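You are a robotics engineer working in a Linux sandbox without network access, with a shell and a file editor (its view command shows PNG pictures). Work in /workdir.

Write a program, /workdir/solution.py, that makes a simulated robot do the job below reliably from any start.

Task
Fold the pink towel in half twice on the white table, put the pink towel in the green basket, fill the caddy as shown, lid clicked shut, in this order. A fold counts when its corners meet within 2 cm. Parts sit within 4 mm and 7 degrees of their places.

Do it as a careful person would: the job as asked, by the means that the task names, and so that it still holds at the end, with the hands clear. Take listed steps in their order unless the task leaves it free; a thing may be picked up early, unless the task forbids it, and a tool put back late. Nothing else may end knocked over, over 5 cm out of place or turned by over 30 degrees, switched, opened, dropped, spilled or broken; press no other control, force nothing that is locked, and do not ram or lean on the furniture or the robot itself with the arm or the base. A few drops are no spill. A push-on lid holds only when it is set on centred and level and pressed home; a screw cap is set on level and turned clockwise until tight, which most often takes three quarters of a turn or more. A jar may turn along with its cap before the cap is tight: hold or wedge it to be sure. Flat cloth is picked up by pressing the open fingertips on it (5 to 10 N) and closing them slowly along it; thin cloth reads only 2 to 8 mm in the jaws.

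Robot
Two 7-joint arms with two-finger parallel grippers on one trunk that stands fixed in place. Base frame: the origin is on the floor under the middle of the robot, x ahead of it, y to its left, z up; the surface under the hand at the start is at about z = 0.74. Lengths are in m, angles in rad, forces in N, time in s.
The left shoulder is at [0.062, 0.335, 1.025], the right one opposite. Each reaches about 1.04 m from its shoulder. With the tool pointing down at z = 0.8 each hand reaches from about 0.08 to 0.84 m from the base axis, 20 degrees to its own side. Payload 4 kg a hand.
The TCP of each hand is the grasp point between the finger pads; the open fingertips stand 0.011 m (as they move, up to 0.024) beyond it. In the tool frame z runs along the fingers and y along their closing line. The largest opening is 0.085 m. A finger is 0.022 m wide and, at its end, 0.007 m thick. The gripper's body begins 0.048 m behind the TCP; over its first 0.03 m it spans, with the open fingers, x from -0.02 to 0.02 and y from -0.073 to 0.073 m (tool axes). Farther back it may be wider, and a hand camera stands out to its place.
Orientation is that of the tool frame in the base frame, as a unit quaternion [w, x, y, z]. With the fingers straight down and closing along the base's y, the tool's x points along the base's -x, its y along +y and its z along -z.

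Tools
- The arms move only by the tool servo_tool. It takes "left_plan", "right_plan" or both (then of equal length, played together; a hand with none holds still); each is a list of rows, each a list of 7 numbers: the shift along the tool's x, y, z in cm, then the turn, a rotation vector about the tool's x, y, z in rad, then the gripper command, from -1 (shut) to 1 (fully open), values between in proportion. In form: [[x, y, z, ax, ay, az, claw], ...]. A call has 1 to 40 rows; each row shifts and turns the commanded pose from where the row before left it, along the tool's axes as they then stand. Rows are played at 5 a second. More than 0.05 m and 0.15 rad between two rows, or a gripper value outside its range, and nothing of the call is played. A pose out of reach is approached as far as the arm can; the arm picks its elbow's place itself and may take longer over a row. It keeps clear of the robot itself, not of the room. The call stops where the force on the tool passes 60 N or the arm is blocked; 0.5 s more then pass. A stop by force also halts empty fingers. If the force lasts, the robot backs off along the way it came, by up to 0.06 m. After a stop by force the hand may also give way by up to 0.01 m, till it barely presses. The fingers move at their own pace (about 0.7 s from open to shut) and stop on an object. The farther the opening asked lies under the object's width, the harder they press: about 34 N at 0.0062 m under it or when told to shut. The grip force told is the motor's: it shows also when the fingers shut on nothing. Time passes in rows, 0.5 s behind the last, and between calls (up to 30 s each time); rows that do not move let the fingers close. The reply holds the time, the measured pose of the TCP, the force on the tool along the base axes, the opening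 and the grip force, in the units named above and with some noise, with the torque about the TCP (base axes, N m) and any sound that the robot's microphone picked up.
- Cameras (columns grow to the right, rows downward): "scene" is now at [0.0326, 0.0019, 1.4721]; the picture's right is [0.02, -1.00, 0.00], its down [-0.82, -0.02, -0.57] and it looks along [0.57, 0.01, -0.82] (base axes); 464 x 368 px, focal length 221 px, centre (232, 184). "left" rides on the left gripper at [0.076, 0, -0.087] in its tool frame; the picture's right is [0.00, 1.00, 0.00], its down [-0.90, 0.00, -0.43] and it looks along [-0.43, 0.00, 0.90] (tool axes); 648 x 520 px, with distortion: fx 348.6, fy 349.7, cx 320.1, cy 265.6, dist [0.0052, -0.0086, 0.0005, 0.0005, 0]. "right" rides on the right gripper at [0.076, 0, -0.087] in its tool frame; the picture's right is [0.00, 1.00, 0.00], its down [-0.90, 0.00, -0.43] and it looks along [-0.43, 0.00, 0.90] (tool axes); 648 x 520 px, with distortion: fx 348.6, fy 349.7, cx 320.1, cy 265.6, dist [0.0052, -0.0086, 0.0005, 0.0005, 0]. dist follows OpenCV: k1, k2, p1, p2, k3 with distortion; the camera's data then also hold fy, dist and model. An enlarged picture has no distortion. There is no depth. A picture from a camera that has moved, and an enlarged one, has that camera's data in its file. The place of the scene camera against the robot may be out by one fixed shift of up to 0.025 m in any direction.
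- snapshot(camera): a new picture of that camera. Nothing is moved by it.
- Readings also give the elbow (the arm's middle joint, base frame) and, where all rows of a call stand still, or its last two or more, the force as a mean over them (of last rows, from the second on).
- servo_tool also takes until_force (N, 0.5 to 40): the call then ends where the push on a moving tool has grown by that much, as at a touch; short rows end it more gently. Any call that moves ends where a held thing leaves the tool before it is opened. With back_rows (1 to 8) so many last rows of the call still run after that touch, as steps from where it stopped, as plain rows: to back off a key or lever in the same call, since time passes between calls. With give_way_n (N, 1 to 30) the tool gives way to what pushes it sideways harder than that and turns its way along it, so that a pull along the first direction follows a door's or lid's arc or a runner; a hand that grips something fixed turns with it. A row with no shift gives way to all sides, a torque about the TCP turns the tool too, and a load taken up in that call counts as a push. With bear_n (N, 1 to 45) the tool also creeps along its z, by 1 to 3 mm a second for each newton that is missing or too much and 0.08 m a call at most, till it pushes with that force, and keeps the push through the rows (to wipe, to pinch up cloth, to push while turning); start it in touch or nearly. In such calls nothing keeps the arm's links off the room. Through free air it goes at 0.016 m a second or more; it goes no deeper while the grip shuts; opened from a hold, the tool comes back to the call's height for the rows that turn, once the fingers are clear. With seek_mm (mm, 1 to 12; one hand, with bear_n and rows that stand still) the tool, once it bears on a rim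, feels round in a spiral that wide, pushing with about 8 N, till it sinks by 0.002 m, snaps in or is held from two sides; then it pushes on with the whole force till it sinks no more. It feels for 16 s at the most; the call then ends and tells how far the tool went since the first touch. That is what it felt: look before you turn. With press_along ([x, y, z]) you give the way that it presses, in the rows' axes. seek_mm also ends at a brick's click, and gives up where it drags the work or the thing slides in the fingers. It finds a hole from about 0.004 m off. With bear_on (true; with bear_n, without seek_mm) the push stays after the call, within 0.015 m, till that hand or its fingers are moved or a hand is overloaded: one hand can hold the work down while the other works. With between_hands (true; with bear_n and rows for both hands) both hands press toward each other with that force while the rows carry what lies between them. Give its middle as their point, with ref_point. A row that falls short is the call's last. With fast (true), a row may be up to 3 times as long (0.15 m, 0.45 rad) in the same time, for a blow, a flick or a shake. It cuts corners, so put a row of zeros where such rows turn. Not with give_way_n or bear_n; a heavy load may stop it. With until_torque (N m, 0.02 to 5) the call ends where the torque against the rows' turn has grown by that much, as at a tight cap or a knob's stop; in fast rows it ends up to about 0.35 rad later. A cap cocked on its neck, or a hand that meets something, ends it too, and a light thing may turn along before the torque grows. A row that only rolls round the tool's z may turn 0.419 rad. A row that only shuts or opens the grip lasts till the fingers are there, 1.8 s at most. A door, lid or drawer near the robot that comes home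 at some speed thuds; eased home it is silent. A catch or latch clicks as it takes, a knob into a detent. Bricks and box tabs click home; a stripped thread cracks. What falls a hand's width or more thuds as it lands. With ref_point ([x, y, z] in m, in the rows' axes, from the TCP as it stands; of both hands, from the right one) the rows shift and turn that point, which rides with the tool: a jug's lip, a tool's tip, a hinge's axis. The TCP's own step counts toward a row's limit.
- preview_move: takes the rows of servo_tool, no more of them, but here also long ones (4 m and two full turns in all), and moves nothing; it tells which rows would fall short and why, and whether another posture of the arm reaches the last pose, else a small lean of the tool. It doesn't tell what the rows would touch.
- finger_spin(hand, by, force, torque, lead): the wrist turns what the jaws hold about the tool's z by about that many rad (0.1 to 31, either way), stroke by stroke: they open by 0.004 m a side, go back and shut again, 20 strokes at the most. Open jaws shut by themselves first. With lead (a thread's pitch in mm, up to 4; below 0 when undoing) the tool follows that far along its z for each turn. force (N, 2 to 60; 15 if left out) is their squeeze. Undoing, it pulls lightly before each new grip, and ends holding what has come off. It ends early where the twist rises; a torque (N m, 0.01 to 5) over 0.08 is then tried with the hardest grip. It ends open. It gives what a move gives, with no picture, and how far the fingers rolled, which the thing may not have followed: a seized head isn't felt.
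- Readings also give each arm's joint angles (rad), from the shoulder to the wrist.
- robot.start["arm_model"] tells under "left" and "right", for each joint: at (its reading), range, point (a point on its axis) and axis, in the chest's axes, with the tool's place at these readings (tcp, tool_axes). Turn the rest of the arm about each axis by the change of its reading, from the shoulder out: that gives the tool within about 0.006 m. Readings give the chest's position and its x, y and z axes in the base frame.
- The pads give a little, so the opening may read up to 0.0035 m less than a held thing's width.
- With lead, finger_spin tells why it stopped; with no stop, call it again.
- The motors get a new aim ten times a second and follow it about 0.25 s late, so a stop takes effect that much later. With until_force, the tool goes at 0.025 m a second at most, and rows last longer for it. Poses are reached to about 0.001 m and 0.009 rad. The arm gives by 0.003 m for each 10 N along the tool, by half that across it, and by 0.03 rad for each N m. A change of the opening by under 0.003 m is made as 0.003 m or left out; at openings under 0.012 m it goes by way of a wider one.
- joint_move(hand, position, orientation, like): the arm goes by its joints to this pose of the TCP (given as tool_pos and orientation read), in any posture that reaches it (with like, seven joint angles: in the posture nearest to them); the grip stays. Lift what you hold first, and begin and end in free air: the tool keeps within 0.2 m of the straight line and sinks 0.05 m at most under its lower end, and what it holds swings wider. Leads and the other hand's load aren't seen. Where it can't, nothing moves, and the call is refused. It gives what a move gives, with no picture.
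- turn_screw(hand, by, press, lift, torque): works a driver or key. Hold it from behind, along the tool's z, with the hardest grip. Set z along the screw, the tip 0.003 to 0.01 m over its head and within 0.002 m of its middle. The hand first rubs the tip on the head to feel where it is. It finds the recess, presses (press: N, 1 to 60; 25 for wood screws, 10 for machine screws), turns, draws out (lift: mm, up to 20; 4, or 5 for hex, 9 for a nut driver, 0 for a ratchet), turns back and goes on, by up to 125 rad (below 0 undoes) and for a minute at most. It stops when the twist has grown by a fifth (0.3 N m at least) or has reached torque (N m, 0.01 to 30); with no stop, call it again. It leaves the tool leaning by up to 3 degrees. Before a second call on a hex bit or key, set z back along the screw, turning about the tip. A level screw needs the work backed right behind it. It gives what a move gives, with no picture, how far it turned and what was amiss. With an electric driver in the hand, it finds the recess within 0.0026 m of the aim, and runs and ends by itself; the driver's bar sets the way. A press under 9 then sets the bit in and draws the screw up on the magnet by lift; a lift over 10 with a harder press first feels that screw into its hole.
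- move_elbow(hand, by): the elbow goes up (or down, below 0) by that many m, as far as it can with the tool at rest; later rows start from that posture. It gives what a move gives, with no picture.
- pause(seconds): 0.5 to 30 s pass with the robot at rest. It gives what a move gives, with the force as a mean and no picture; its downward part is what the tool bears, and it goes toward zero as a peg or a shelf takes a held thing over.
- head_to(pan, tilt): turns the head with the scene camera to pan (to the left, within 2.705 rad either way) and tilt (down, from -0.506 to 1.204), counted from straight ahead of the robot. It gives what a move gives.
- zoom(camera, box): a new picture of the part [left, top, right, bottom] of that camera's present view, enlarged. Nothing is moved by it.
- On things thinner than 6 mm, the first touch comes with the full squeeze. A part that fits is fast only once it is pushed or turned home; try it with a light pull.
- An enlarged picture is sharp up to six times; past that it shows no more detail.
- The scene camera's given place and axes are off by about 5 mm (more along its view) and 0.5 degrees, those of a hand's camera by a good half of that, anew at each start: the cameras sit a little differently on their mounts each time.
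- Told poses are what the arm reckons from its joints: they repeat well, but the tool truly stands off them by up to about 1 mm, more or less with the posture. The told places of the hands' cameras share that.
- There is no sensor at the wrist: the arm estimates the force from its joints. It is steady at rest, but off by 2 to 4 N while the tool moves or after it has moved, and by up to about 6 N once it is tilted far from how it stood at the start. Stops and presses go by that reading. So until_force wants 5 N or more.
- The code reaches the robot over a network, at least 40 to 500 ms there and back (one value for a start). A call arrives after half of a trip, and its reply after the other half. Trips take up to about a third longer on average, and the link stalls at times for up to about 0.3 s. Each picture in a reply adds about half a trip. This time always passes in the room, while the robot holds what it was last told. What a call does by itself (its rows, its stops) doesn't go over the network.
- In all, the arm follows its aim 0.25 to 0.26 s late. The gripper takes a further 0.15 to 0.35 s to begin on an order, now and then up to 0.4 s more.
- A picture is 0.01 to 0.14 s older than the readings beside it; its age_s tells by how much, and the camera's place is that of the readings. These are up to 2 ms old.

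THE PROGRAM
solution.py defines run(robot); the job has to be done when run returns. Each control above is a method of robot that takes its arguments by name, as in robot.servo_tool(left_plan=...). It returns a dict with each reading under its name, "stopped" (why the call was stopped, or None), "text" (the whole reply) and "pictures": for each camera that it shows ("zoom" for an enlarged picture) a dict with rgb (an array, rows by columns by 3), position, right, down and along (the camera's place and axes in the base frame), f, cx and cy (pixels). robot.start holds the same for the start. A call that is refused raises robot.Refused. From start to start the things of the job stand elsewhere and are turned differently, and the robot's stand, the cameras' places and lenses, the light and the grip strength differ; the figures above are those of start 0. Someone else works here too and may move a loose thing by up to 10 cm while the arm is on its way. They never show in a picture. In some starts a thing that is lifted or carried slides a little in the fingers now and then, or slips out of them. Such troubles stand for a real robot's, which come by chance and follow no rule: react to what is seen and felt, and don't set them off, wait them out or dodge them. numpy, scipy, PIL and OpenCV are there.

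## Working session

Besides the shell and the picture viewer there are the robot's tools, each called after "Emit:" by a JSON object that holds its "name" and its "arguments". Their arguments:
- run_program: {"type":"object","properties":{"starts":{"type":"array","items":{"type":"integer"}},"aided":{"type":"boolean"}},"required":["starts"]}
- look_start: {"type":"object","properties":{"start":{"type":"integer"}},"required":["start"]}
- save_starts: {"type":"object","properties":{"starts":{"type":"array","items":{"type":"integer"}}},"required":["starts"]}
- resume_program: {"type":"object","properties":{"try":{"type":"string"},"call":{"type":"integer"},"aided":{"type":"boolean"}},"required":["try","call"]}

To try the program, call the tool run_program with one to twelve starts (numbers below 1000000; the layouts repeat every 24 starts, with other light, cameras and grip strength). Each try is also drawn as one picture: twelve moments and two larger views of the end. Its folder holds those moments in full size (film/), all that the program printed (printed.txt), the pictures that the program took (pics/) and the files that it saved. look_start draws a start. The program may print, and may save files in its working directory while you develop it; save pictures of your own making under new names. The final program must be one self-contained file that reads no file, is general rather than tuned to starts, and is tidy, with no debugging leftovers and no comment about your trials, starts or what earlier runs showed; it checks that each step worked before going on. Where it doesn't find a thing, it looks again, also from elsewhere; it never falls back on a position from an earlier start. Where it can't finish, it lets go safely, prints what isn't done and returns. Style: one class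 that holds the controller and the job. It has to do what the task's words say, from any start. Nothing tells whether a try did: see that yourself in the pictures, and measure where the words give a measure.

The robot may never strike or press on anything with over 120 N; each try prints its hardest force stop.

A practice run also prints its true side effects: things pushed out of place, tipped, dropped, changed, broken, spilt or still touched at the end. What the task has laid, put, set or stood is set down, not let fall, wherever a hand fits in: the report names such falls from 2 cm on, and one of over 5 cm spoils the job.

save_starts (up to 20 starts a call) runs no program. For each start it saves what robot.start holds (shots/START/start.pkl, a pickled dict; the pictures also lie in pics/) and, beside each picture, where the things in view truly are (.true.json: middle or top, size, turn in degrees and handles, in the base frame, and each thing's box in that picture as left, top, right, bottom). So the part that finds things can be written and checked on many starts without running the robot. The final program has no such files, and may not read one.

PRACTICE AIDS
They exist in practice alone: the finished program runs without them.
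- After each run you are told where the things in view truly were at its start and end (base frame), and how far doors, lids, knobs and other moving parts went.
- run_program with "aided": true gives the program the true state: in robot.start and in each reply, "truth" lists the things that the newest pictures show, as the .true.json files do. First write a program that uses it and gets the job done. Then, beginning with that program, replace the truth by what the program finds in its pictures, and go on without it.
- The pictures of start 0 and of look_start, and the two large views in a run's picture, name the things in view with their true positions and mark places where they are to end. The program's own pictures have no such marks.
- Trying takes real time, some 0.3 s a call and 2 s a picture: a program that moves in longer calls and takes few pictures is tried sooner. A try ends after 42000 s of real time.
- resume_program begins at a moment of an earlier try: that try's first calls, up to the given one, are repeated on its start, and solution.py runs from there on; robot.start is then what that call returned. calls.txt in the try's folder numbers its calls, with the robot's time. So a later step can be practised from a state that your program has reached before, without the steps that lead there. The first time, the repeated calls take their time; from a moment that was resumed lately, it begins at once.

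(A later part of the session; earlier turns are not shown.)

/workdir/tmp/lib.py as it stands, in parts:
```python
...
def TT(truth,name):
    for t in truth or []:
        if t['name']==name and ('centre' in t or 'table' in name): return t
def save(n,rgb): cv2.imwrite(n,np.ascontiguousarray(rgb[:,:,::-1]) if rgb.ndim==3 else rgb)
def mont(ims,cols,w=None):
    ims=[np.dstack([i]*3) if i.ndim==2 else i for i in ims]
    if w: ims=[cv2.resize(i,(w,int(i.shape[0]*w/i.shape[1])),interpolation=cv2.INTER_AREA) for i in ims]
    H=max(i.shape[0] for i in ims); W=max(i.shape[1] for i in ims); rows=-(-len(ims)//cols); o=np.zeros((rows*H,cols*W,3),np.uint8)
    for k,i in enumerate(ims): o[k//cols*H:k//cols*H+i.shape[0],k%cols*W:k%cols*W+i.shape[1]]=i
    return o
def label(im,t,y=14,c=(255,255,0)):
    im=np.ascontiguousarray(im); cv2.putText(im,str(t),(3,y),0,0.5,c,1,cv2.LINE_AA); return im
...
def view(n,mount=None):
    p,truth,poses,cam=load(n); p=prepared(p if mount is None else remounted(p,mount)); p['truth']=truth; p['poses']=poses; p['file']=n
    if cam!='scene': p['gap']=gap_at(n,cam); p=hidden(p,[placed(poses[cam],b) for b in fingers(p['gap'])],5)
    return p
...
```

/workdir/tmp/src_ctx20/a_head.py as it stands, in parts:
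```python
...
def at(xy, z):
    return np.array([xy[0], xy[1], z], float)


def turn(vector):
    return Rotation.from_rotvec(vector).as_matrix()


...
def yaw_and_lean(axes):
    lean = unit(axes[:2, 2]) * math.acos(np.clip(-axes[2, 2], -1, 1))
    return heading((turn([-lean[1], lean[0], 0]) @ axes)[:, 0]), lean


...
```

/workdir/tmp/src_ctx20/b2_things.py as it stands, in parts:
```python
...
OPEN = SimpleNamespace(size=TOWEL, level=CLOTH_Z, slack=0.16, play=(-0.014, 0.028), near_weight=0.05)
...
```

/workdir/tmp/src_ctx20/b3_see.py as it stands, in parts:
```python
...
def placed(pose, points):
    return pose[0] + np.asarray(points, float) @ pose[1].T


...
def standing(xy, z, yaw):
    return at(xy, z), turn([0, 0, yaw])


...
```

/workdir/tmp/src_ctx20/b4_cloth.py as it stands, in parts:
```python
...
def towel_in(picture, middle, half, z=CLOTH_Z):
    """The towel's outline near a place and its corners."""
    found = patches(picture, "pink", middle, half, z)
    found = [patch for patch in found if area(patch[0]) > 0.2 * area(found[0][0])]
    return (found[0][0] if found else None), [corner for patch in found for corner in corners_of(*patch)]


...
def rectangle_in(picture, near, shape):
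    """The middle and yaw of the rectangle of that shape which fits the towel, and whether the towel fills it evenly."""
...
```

```bash
cd /workdir; cat > tmp/fl.py <<'E'
exec(open('tmp/lib.py').read())
ims=[]
for f in sorted(glob.glob('runs/073_*/my/*_rectangle.png'))+sorted(glob.glob('runs/06[6]_*/my/*_rectangle.png'))[:0]:
    p=view(f); t=TT(p['truth'],'pink towel'); c=np.array(t['own_corners'])
    if max(math.dist(a[:2],b[:2]) for a in c for b in c)<0.37: continue
    m=c[:,:2].mean(0); fit,even=rectangle_in(p,m,OPEN)
    R=placed(standing(fit[:2],0,fit[2]),np.array([[-1,1,0],[-1,-1,0],[1,-1,0],[1,1,0]])*at(OPEN.size/2,0))[:,:2]
    cs=towel_in(p,m,0.3)[1]; Rm=turn([0,0,fit[2]])[:2,:2]
    o=[]
    for r in R:
        k=min(cs,key=lambda k:math.dist(k.tip,r)); tr=min(c,key=lambda x:math.dist(x[:2],r))
        o.append('%s a%.2f f%.1f T%s z%.0f'%(((k.tip-r)@Rm*1000).round(),k.angle,k.flaw*1000,((tr[:2]-r)@Rm*1000).round(),1000*(tr[2]-.74)))
    print(f[9:-14],even,' | '.join(o))
    if len(ims)%1==0 and abs(yaw_and_lean(p['poses']['left'][1])[0]+1.57)<0.5: ims.append(label(p['rgb'].copy(),f[5:-14]))
save('tmp/m.png',mont(ims,5,400))
E
python3 tmp/fl.py
```

```text
start0/my/115 True [   2. -235.] a1.47 f0.4 T[13.  9.] z14 | [ 2. 23.] a1.47 f0.4 T[ 3. 22.] z9 | [-2. -0.] a1.59 f0.2 T[ 1. -4.] z6 | [-0. -2.] a1.57 f0.3 T[-1. -3.] z3
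start0/my/117 True [   2. -234.] a1.47 f0.2 T[11. 11.] z14 | [ 2. 24.] a1.47 f0.2 T[ 0. 24.] z9 | [-1. -0.] a1.57 f0.2 T[-2. -1.] z6 | [-1. -1.] a1.55 f0.3 T[-3. -0.] z3
start0/my/191 True [   1. -242.] a1.52 f0.7 T[14.  2.] z3 | [ 1. 16.] a1.52 f0.7 T[ 3. 14.] z7 | [-2.  1.] a1.61 f0.2 T[ 1. -1.] z4 | [-1.  0.] a1.56 f0.3 T[-0. -1.] z3
start0/my/193 True [   4. -242.] a1.57 f0.4 T[12.  4.] z3 | [ 4. 16.] a1.57 f0.4 T[ 1. 16.] z7 | [-2.  1.] a1.61 f0.2 T[-1.  1.] z4 | [-1. -1.] a1.57 f0.3 T[-2.  1.] z3
start13/my/128 True [  -3. -242.] a1.43 f0.5 T[12.  4.] z13 | [-3. 16.] a1.43 f0.5 T[ 1. 16.] z9 | [-1. -2.] a1.55 f0.4 T[-2. -5.] z8 | [-35.   3.] a1.70 f0.3 T[-55. -24.] z3
start13/my/130 True [  -2. -241.] a1.47 f0.3 T[9. 9.] z13 | [-2. 17.] a1.47 f0.3 T[-2. 21.] z9 | [-1. -1.] a1.57 f0.0 T[-4.  1.] z8 | [-35.   5.] a1.66 f0.2 T[-58. -18.] z3
start13/my/267 True [  -1. -225.] a1.51 f0.4 T[21.  9.] z25 | [-1. 33.] a1.51 f0.4 T[ 1. 33.] z6 | [-4. -1.] a1.60 f0.3 T[-3. -6.] z7 | [-3. -1.] a1.60 f0.3 T[-2. -6.] z4
start13/my/269 True [  -0. -225.] a1.50 f0.3 T[19. 14.] z25 | [-0. 33.] a1.50 f0.3 T[-1. 38.] z6 | [-2. -2.] a1.57 f0.0 T[-5. -0.] z7 | [-3. -0.] a1.58 f0.4 T[-5.  0.] z4
start17/my/114 True [  -4. -256.] a1.23 f1.2 T[-2. -6.] z5 | [-4.  2.] a1.23 f1.2 T[-2.  4.] z3 | [-1. -2.] a1.57 f0.3 T[-5. -2.] z11 | [-1.  0.] a1.60 f0.3 T[-6. -2.] z3
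start17/my/116 True [  -3. -255.] a1.39 f0.9 T[-0. -4.] z5 | [-3.  3.] a1.39 f0.9 T[-0.  7.] z3 | [-1. -1.] a1.57 f0.4 T[-4.  1.] z11 | [-1.  1.] a1.58 f0.3 T[-4.  0.] z3
start18/my/193 True [  -8. -248.] a1.39 f0.8 T[8. 3.] z9 | [-8. 10.] a1.39 f0.8 T[-1. 14.] z5 | [-1. -1.] a1.60 f0.2 T[-1. -2.] z3 | [-2.  0.] a1.59 f0.3 T[-2. -2.] z6
start18/my/195 True [  -4. -248.] a1.53 f0.4 T[7. 0.] z9 | [-4. 10.] a1.53 f0.4 T[-2. 11.] z5 | [-1. -1.] a1.61 f0.3 T[-2. -4.] z3 | [-1.  1.] a1.57 f0.3 T[-3. -4.] z6
start19/my/101 True [ -10. -250.] a1.47 f0.3 T[0. 5.] z10 | [-10.   8.] a1.47 f0.3 T[-7. 14.] z7 | [-2. -6.] a1.59 f0.3 T[-9. -2.] z7 | [-2.  2.] a1.58 f0.4 T[-8. -1.] z3
start19/my/103 True [ -12. -250.] a1.52 f0.3 T[5. 9.] z10 | [-12.   8.] a1.52 f0.3 T[-3. 18.] z7 | [-2. -6.] a1.57 f0.3 T[-4.  2.] z7 | [-2.  1.] a1.58 f0.4 T[-4.  3.] z3
start19/my/264 True [  -7. -249.] a1.59 f0.3 T[1. 5.] z8 | [-7.  9.] a1.59 f0.3 T[-7. 14.] z2 | [-2. -7.] a1.56 f0.3 T[-9. -3.] z7 | [-2.  2.] a1.56 f0.3 T[-8. -0.] z3
start19/my/266 True [  -9. -249.] a1.61 f0.3 T[6. 9.] z8 | [-9.  9.] a1.61 f0.3 T[-3. 18.] z2 | [-2. -7.] a1.55 f0.3 T[-4.  1.] z7 | [-1.  1.] a1.53 f0.2 T[-3.  3.] z3
start2/my/127 True [  -3. -251.] a1.41 f0.3 T[7. 2.] z8 | [-3.  7.] a1.41 f0.3 T[1. 7.] z9 | [-1. -1.] a1.57 f0.3 T[-1. -1.] z7 | [-2.  0.] a1.58 f0.1 T[-3. -1.] z3
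start2/my/129 True [  -3. -252.] a1.41 f0.2 T[5. 2.] z8 | [-3.  6.] a1.41 f0.2 T[-1.  7.] z9 | [-1. -1.] a1.55 f0.2 T[-3. -1.] z7 | [-2. -0.] a1.60 f0.5 T[-5. -1.] z3
start2/my/220 True [   4. -253.] a1.64 f0.3 T[ 5. -4.] z3 | [4. 5.] a1.64 f0.3 T[3. 4.] z3 | [-2.  0.] a1.59 f0.3 T[-2. -0.] z6 | [-2.  2.] a1.60 f0.3 T[-3.  0.] z4
start2/my/222 True [   2. -253.] a1.62 f0.3 T[ 3. -4.] z3 | [2. 5.] a1.62 f0.3 T[1. 4.] z3 | [-1.  1.] a1.61 f0.2 T[-4. -0.] z6 | [-1.  2.] a1.57 f0.2 T[-4. -0.] z4
start22/my/084 True [   3. -244.] a1.57 f0.3 T[7. 5.] z5 | [ 3. 14.] a1.57 f0.3 T[-2. 13.] z3 | [-2. -0.] a1.58 f0.3 T[-3. -4.] z8 | [-1. -0.] a1.55 f0.3 T[-0. -2.] z3
start22/my/086 True [   2. -245.] a1.55 f0.3 T[7. 6.] z5 | [ 2. 13.] a1.55 f0.3 T[-2. 14.] z3 | [-2.  1.] a1.60 f0.3 T[-3. -2.] z8 | [-0. -2.] a1.57 f0.0 T[-0. -0.] z3
start5/my/221 True [   2. -249.] a1.36 f0.6 T[8. 2.] z9 | [2. 9.] a1.36 f0.6 T[ 2. 11.] z5 | [-1.  2.] a1.55 f0.3 T[2. 0.] z6 | [-2. -2.] a1.62 f0.3 T[1. 0.] z3
start5/my/223 True [   4. -246.] a1.55 f0.4 T[5. 1.] z9 | [ 4. 12.] a1.55 f0.4 T[-1. 10.] z5 | [-0.  1.] a1.54 f0.2 T[-1. -2.] z6 | [-2. -2.] a1.63 f0.2 T[-2. -1.] z3
```

View /workdir/tmp/m.png

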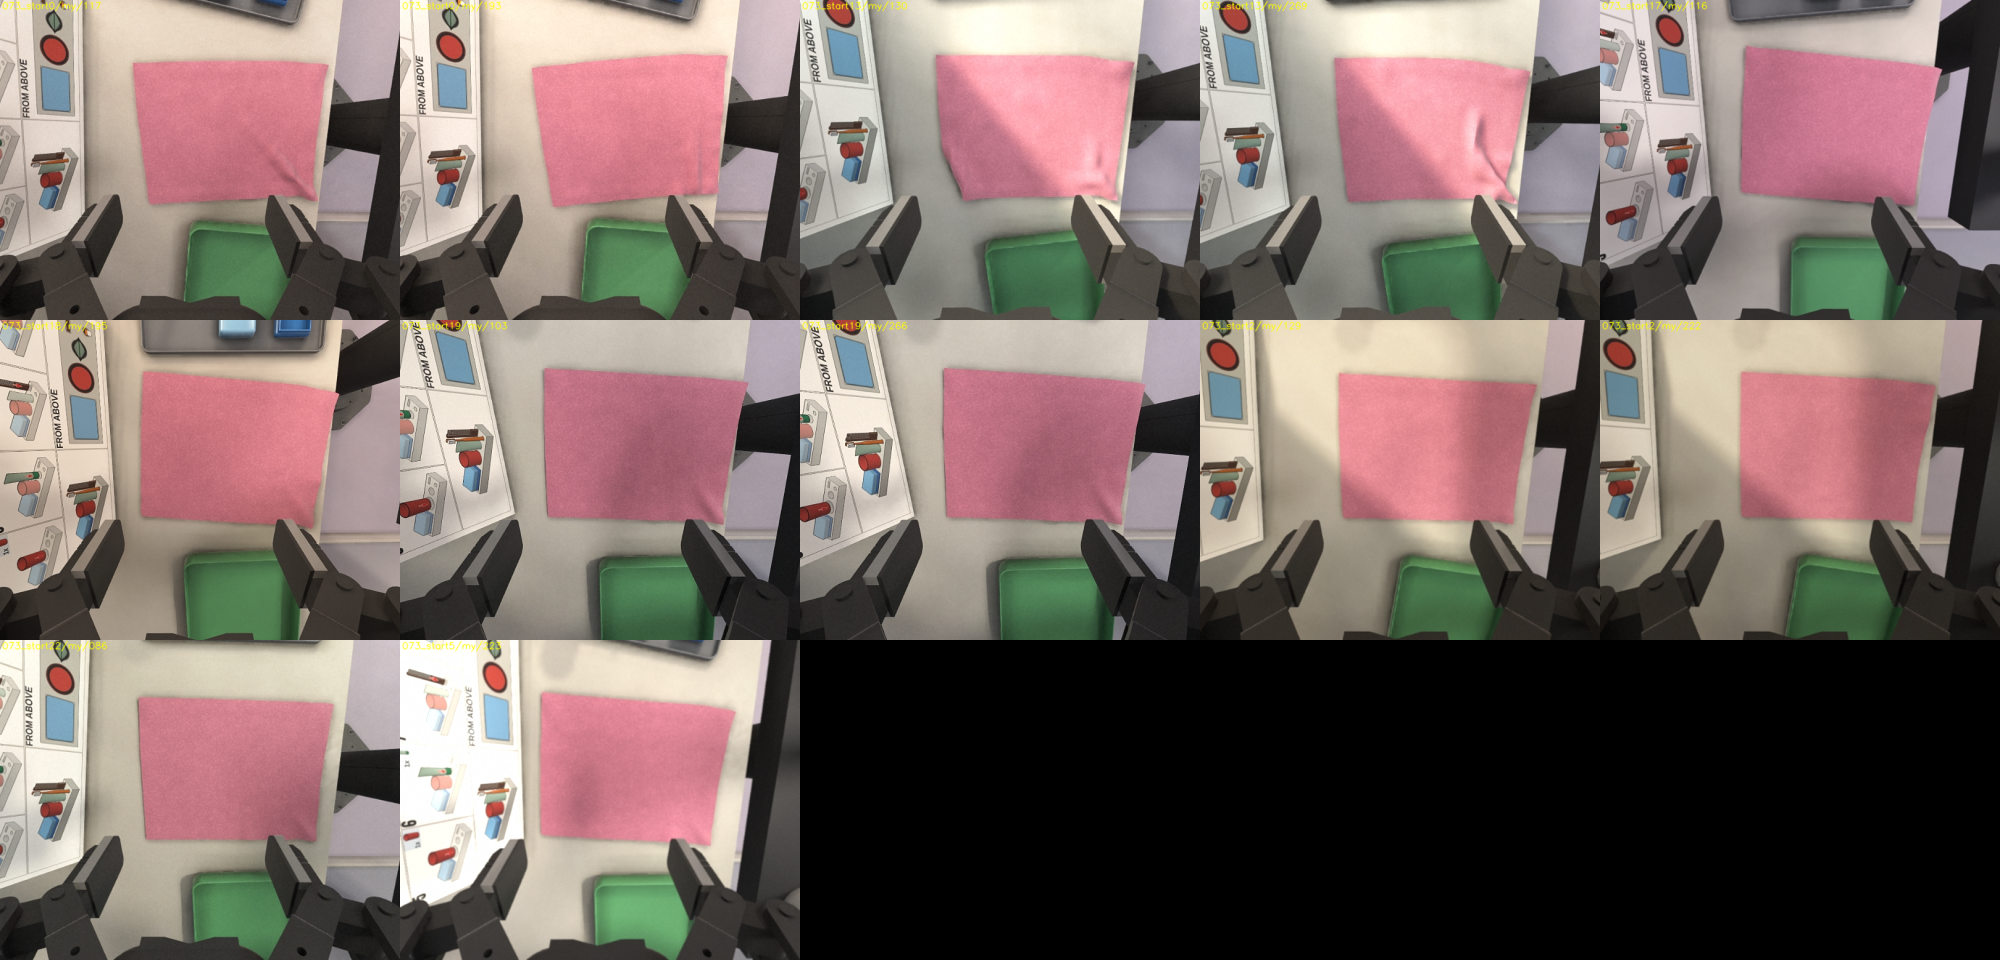

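```bash
cd /workdir; grep -v "TOWEL\|  > " runs/073_start22/log.txt | sed -n 1,95p | cut -c1-110
```

```text
[0 0s r0]  layout 22
[0 0s r0]  survey
[10 23s r56]   find_basket ([0.5322 0.299] [0.2168 0.2457] 0.03772) (0.53 0.296 0.76)
[14 30s r76]   find_parts missing () dish err[0.2 1.9 -1.8] yaw1 tilt0.0/0; soap err[-0.8 0.5 0] yaw-0 tilt0.0
[14 30s r76]   mark_lane 0.1721 -0.2353 0.4238 [0.5738 -0.0279]
[16 33s r84]  clear_lane
[17 38s r97]  lift_towel
[19 40s r103]   lift_by <tip=[0.431 -0.1499] inward=[0.718 0.696] angle=1.54 flaw=0.0002476> <> [0.5475 -0.037
[22 47s r124]     seen_anew left [0.431 -0.1499] -> <tip=[0.4248 -0.1349] inward=[0.7116 0.7025] angle=1.558 f
[26 57s r195]     gather (0.0044) ([0.439 -0.1217 0.7435])
[26 57s r195]    take_corners gaps (0.0044) bite (0.02) shift [-0.0063 0.015]
[27 64s r278]    carry (0.0041) ([0.5045 0.1908 1.188])
[27 64s r278]  move_caddy
[27 64s r278]   pick caddy
[27 64s r278]     best_grip caddy <angle=0 space=0.01 neighbour=>
[30 69s r361]     seen caddy err[-0.6 1.5 2.8] yaw1 tilt0.0/0
[30 69s r361]     best_grip caddy <angle=0 space=0.01 neighbour=>
[34 74s r464]     seen caddy err[-0.6 0.6 3.1] yaw1 tilt0.0/0
[34 74s r464]     best_grip caddy <angle=0 space=0.01 neighbour=>
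[37 79s r533]     still_there caddy True err[-0.6 0.6 3.1] yaw1 tilt0.0/0
[37 79s r533]    close_in caddy 0 -> 0 [0.659 -0.0071 0.7536]
[47 104s r868]  opposite_corner
[48 108s r934]    carry (0.0041) ([0.544 0.2229 0.93])
[49 108s r938]   trail 0.405 true [0.024 0.204 0.23 0.354]
[49 108s r938]  spread_out <tip=[0.5133 -0.0753] inward=[0.3236 0.9462] angle=1.727 flaw=0.0004053>
[52 114s r989]    seen_anew right [0.5133 -0.0753] -> <tip=[0.5061 -0.08] inward=[0.3411 0.94] angle=1.631 fla
[56 124s r1069]    gather (0.0044) ([0.5131 -0.0613 0.7419])
[56 124s r1069]   take_corners gaps (0.0044) bite (0.016) shift [-0.0099 0.0126]
[58 131s r1147]   carry (0.0041 0.0041) ([0.6829 0.2075 0.7901] [0.6833 -0.1796 0.7869])
[59 131s r1150]   upper_corner (right <tip=[0.522 0.0747] inward=[0.989 -0.1481] angle=1.67 flaw=0.0002039>)
[59 131s r1150]   let_go right
[66 148s r1306]    seen_anew right [0.522 0.0747] -> <tip=[0.5181 0.0699] inward=[0.9888 -0.1495] angle=1.6 fl
[70 159s r1405]    gather (0.0041) ([0.5383 0.0664 0.7419])
[70 159s r1405]   take_corners gaps (0.0041) bite (0.016) shift [-0.0135 0.0103]
[70 159s r1405]   hang_and_lay
[71 166s r1491]    carry (0.0041 0.0041) ([0.7082 0.0811 0.8373] [0.7067 -0.1375 0.8309])
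[72 166s r1494]    near_corners (<tip=[0.4841 0.1288] inward=[0.592 -0.8059] angle=1.663 flaw=0.0005833> <tip=
[73 170s r1539]    carry (0.0041 0.0041) ([0.7728 0.0825 1.099] [0.7737 -0.137 1.099])
[75 176s r1600]    carry (0.0041 0.0041) ([0.4285 0.084 0.7665] [0.4269 -0.1385 0.7671])
[75 176s r1600]    let_go right left
[86 203s r1701]  rectangle ([0.3956 0.1012] [0.3985 -0.1568] [0.7365 -0.153] [0.7336 0.105]) sides [0.338 0.25
[86 203s r1701]  ## flat [0.403 0.107 0.745] [0.734 0.104 0.743] [0.734 -0.156 0.748] [0.397 -0.143 0.743]
[86 203s r1701]  ## parity 2
[86 203s r1701]  ## rect seen-true [-7 -6] [-0 1] [2 3] [2 -14] sides [338 258 338 258]
[86 203s r1701]  fold <> A
[93 230s r1813]    gather (0.0044 0.0044) ([0.5677 0.057 0.7437] [0.5706 -0.1095 0.7433])
[93 230s r1813]   take_corners gaps (0.0044 0.0044) bite (0 0) shift [-0.0135 0.0103]
[94 237s r1918]   carry (0.0044 0.0041) ([0.7323 0.0582 0.9217] [0.7314 -0.1124 0.923])
[96 243s r1975]   carry (0.0044 0.0036) ([0.5032 0.0577 0.7548] [0.5038 -0.113 0.7543])
[97 246s r1994]  turn_round [0.5758 -0.0279]
[113 296s r2136]  rectangle ([0.4371 0.05] [0.4571 -0.1239] [0.7164 -0.0941] [0.6964 0.0797]) sides [0.261 0.1
[113 296s r2136]  ## fold1 D-A [-4 -3 5] C-B [-4 -3 11] AB 257
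[113 296s r2136]  ## rect seen-true [-1 -2] [3 1] [-1 -1] [-5 -4] sides [261 175 261 175]
[113 296s r2136]  fold <> A
[120 324s r2266]    gather (0.0095 0.0095) ([0.5727 0.0359 0.7467] [0.5844 -0.0783 0.7486])
[120 324s r2266]   take_corners gaps (0.0095 0.0095) bite (0 0) shift [-0.0135 0.0103]
[121 330s r2344]   carry (0.0088 0.0083) ([0.7131 0.031 0.8758] [0.7135 -0.0875 0.8733])
[123 335s r2408]   carry (0.0088 0.008) ([0.5456 0.0314 0.7559] [0.5463 -0.0871 0.7551])
[135 366s r2488]  rectangle ([0.5185 0.0547] [0.5223 -0.1203] [0.6553 -0.1174] [0.6515 0.0575]) sides [0.133 0
[135 366s r2488]  ## fold2 gap 0.0848 A [44 -110 -167] A-D [15 10 -6]=18 B-C [8 4 6]=9 B-A [-5 -8 -6]=9 C-D [2
[135 366s r2488]  ## rect seen-true [-2 -10] [13 -0] [11 2] [3 -2] sides [133 175 133 175]
[139 371s r2499]  check_corners <tip=[0.6588 -0.1156] inward=[-0.7307 0.6827]>
[144 379s r2515]  find_basket ([0.5319 0.2986] [0.217 0.2456] 0.04164) (0.53 0.296 0.76)
[144 379s r2515]  put_in_basket <tip=[0.6588 -0.1156] inward=[-0.7307 0.6827]>
[151 398s r2640]    gather (0.0139) ([0.6193 -0.0784 0.7528])
[151 398s r2640]   take_corners gaps (0.0139) bite (0.055) shift [-0.0135 0.0103]
[152 406s r2745]   carry (0.0136) ([0.554 0.2701 0.7575])
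[152 406s r2745]   let_go left
[159 423s r2857]  check_corners <tip=[0.6002 0.2308] inward=[-0.804 0.5946]>
[159 423s r2857]  ## basket gap 0.0852 A [-3 -66 -97] A-D [15 9 -4]=17 B-C [12 8 9]=14 B-A [-4 -5 -6]=6 C-D [-
[161 426s r2865]  hands_free
[163 433s r2883]   best_grip caddy <angle=0 space=0.01 neighbour=>
[167 440s r2900]   seen caddy err[1.3 2 3.7] yaw1 tilt0.0/0
[179 466s r2960]  measure_caddy err[0.4 0.5 0] yaw1 tilt0.0/0 [1.499 -0.2413 3.598 -1.532 -0.5329 -0.0476]
[184 477s r2988]  find_parts missing () dish err[1.4 1.6 -2.6] yaw-0 tilt0.0/0; soap err[1.1 0.4 -0.2] yaw0 ti
[184 477s r2988]  fill dish
[184 477s r2988]   pick dish
[184 477s r2988]     best_grip dish <angle=0 space=0.01 neighbour=>
[187 485s r3006]     seen dish err[1.6 0.7 -0.2] yaw0 tilt0.0/0
[187 485s r3006]     best_grip dish <angle=0 space=0.01 neighbour=>
[192 496s r3030]     seen dish err[1.4 0.5 -0.2] yaw0 tilt0.0/0
[192 496s r3030]     best_grip dish <angle=0 space=0.01 neighbour=>
[195 501s r3041]     still_there dish True err[1.4 0.5 -0.2] yaw0 tilt0.0/0
[195 501s r3041]    close_in dish 0 -> 0 [0.4808 -0.3036 0.7557]
[197 505s r3054]   insert dish
[200 512s r3077]    in_hand dish held [-0.0027 -0.0006 0.0298]  gap 0.0559 err[1.4 1.8 -0.3] yaw-0 tilt0.2/0 |
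[203 514s r3086]    in_hand dish held [-0.0027 -0.0003 0.029]  gap 0.0559 err[0.5 2.7 -0.3] yaw1 tilt0.3/0 | c
[206 517s r3095]    in_hand dish held [-0.0027 -0.0005 0.0308]  gap 0.0559 err[1 2.3 -1.7] yaw1 tilt0.2/0 | ca
[209 521s r3111]    in_hand dish held [-0.0027 0.0001 0.0313]  gap 0.0559 err[0.2 2.8 -3] yaw-1 tilt0.4/2 | ca
[212 525s r3120]    still_there dish True err[0.6 3.2 -3.2] yaw1 tilt0.0/4
[213 525s r3122]   check_seat dish err[0.6 3.2 -3.2] yaw1 tilt0.0/4
[213 525s r3122]  fill soap
[213 525s r3122]   pick soap
[213 525s r3122]     best_grip soap <angle=0 space=0.01 neighbour=>
[218 532s r3138]     seen soap err[0.5 0.9 0.5] yaw0 tilt0.0/0
```

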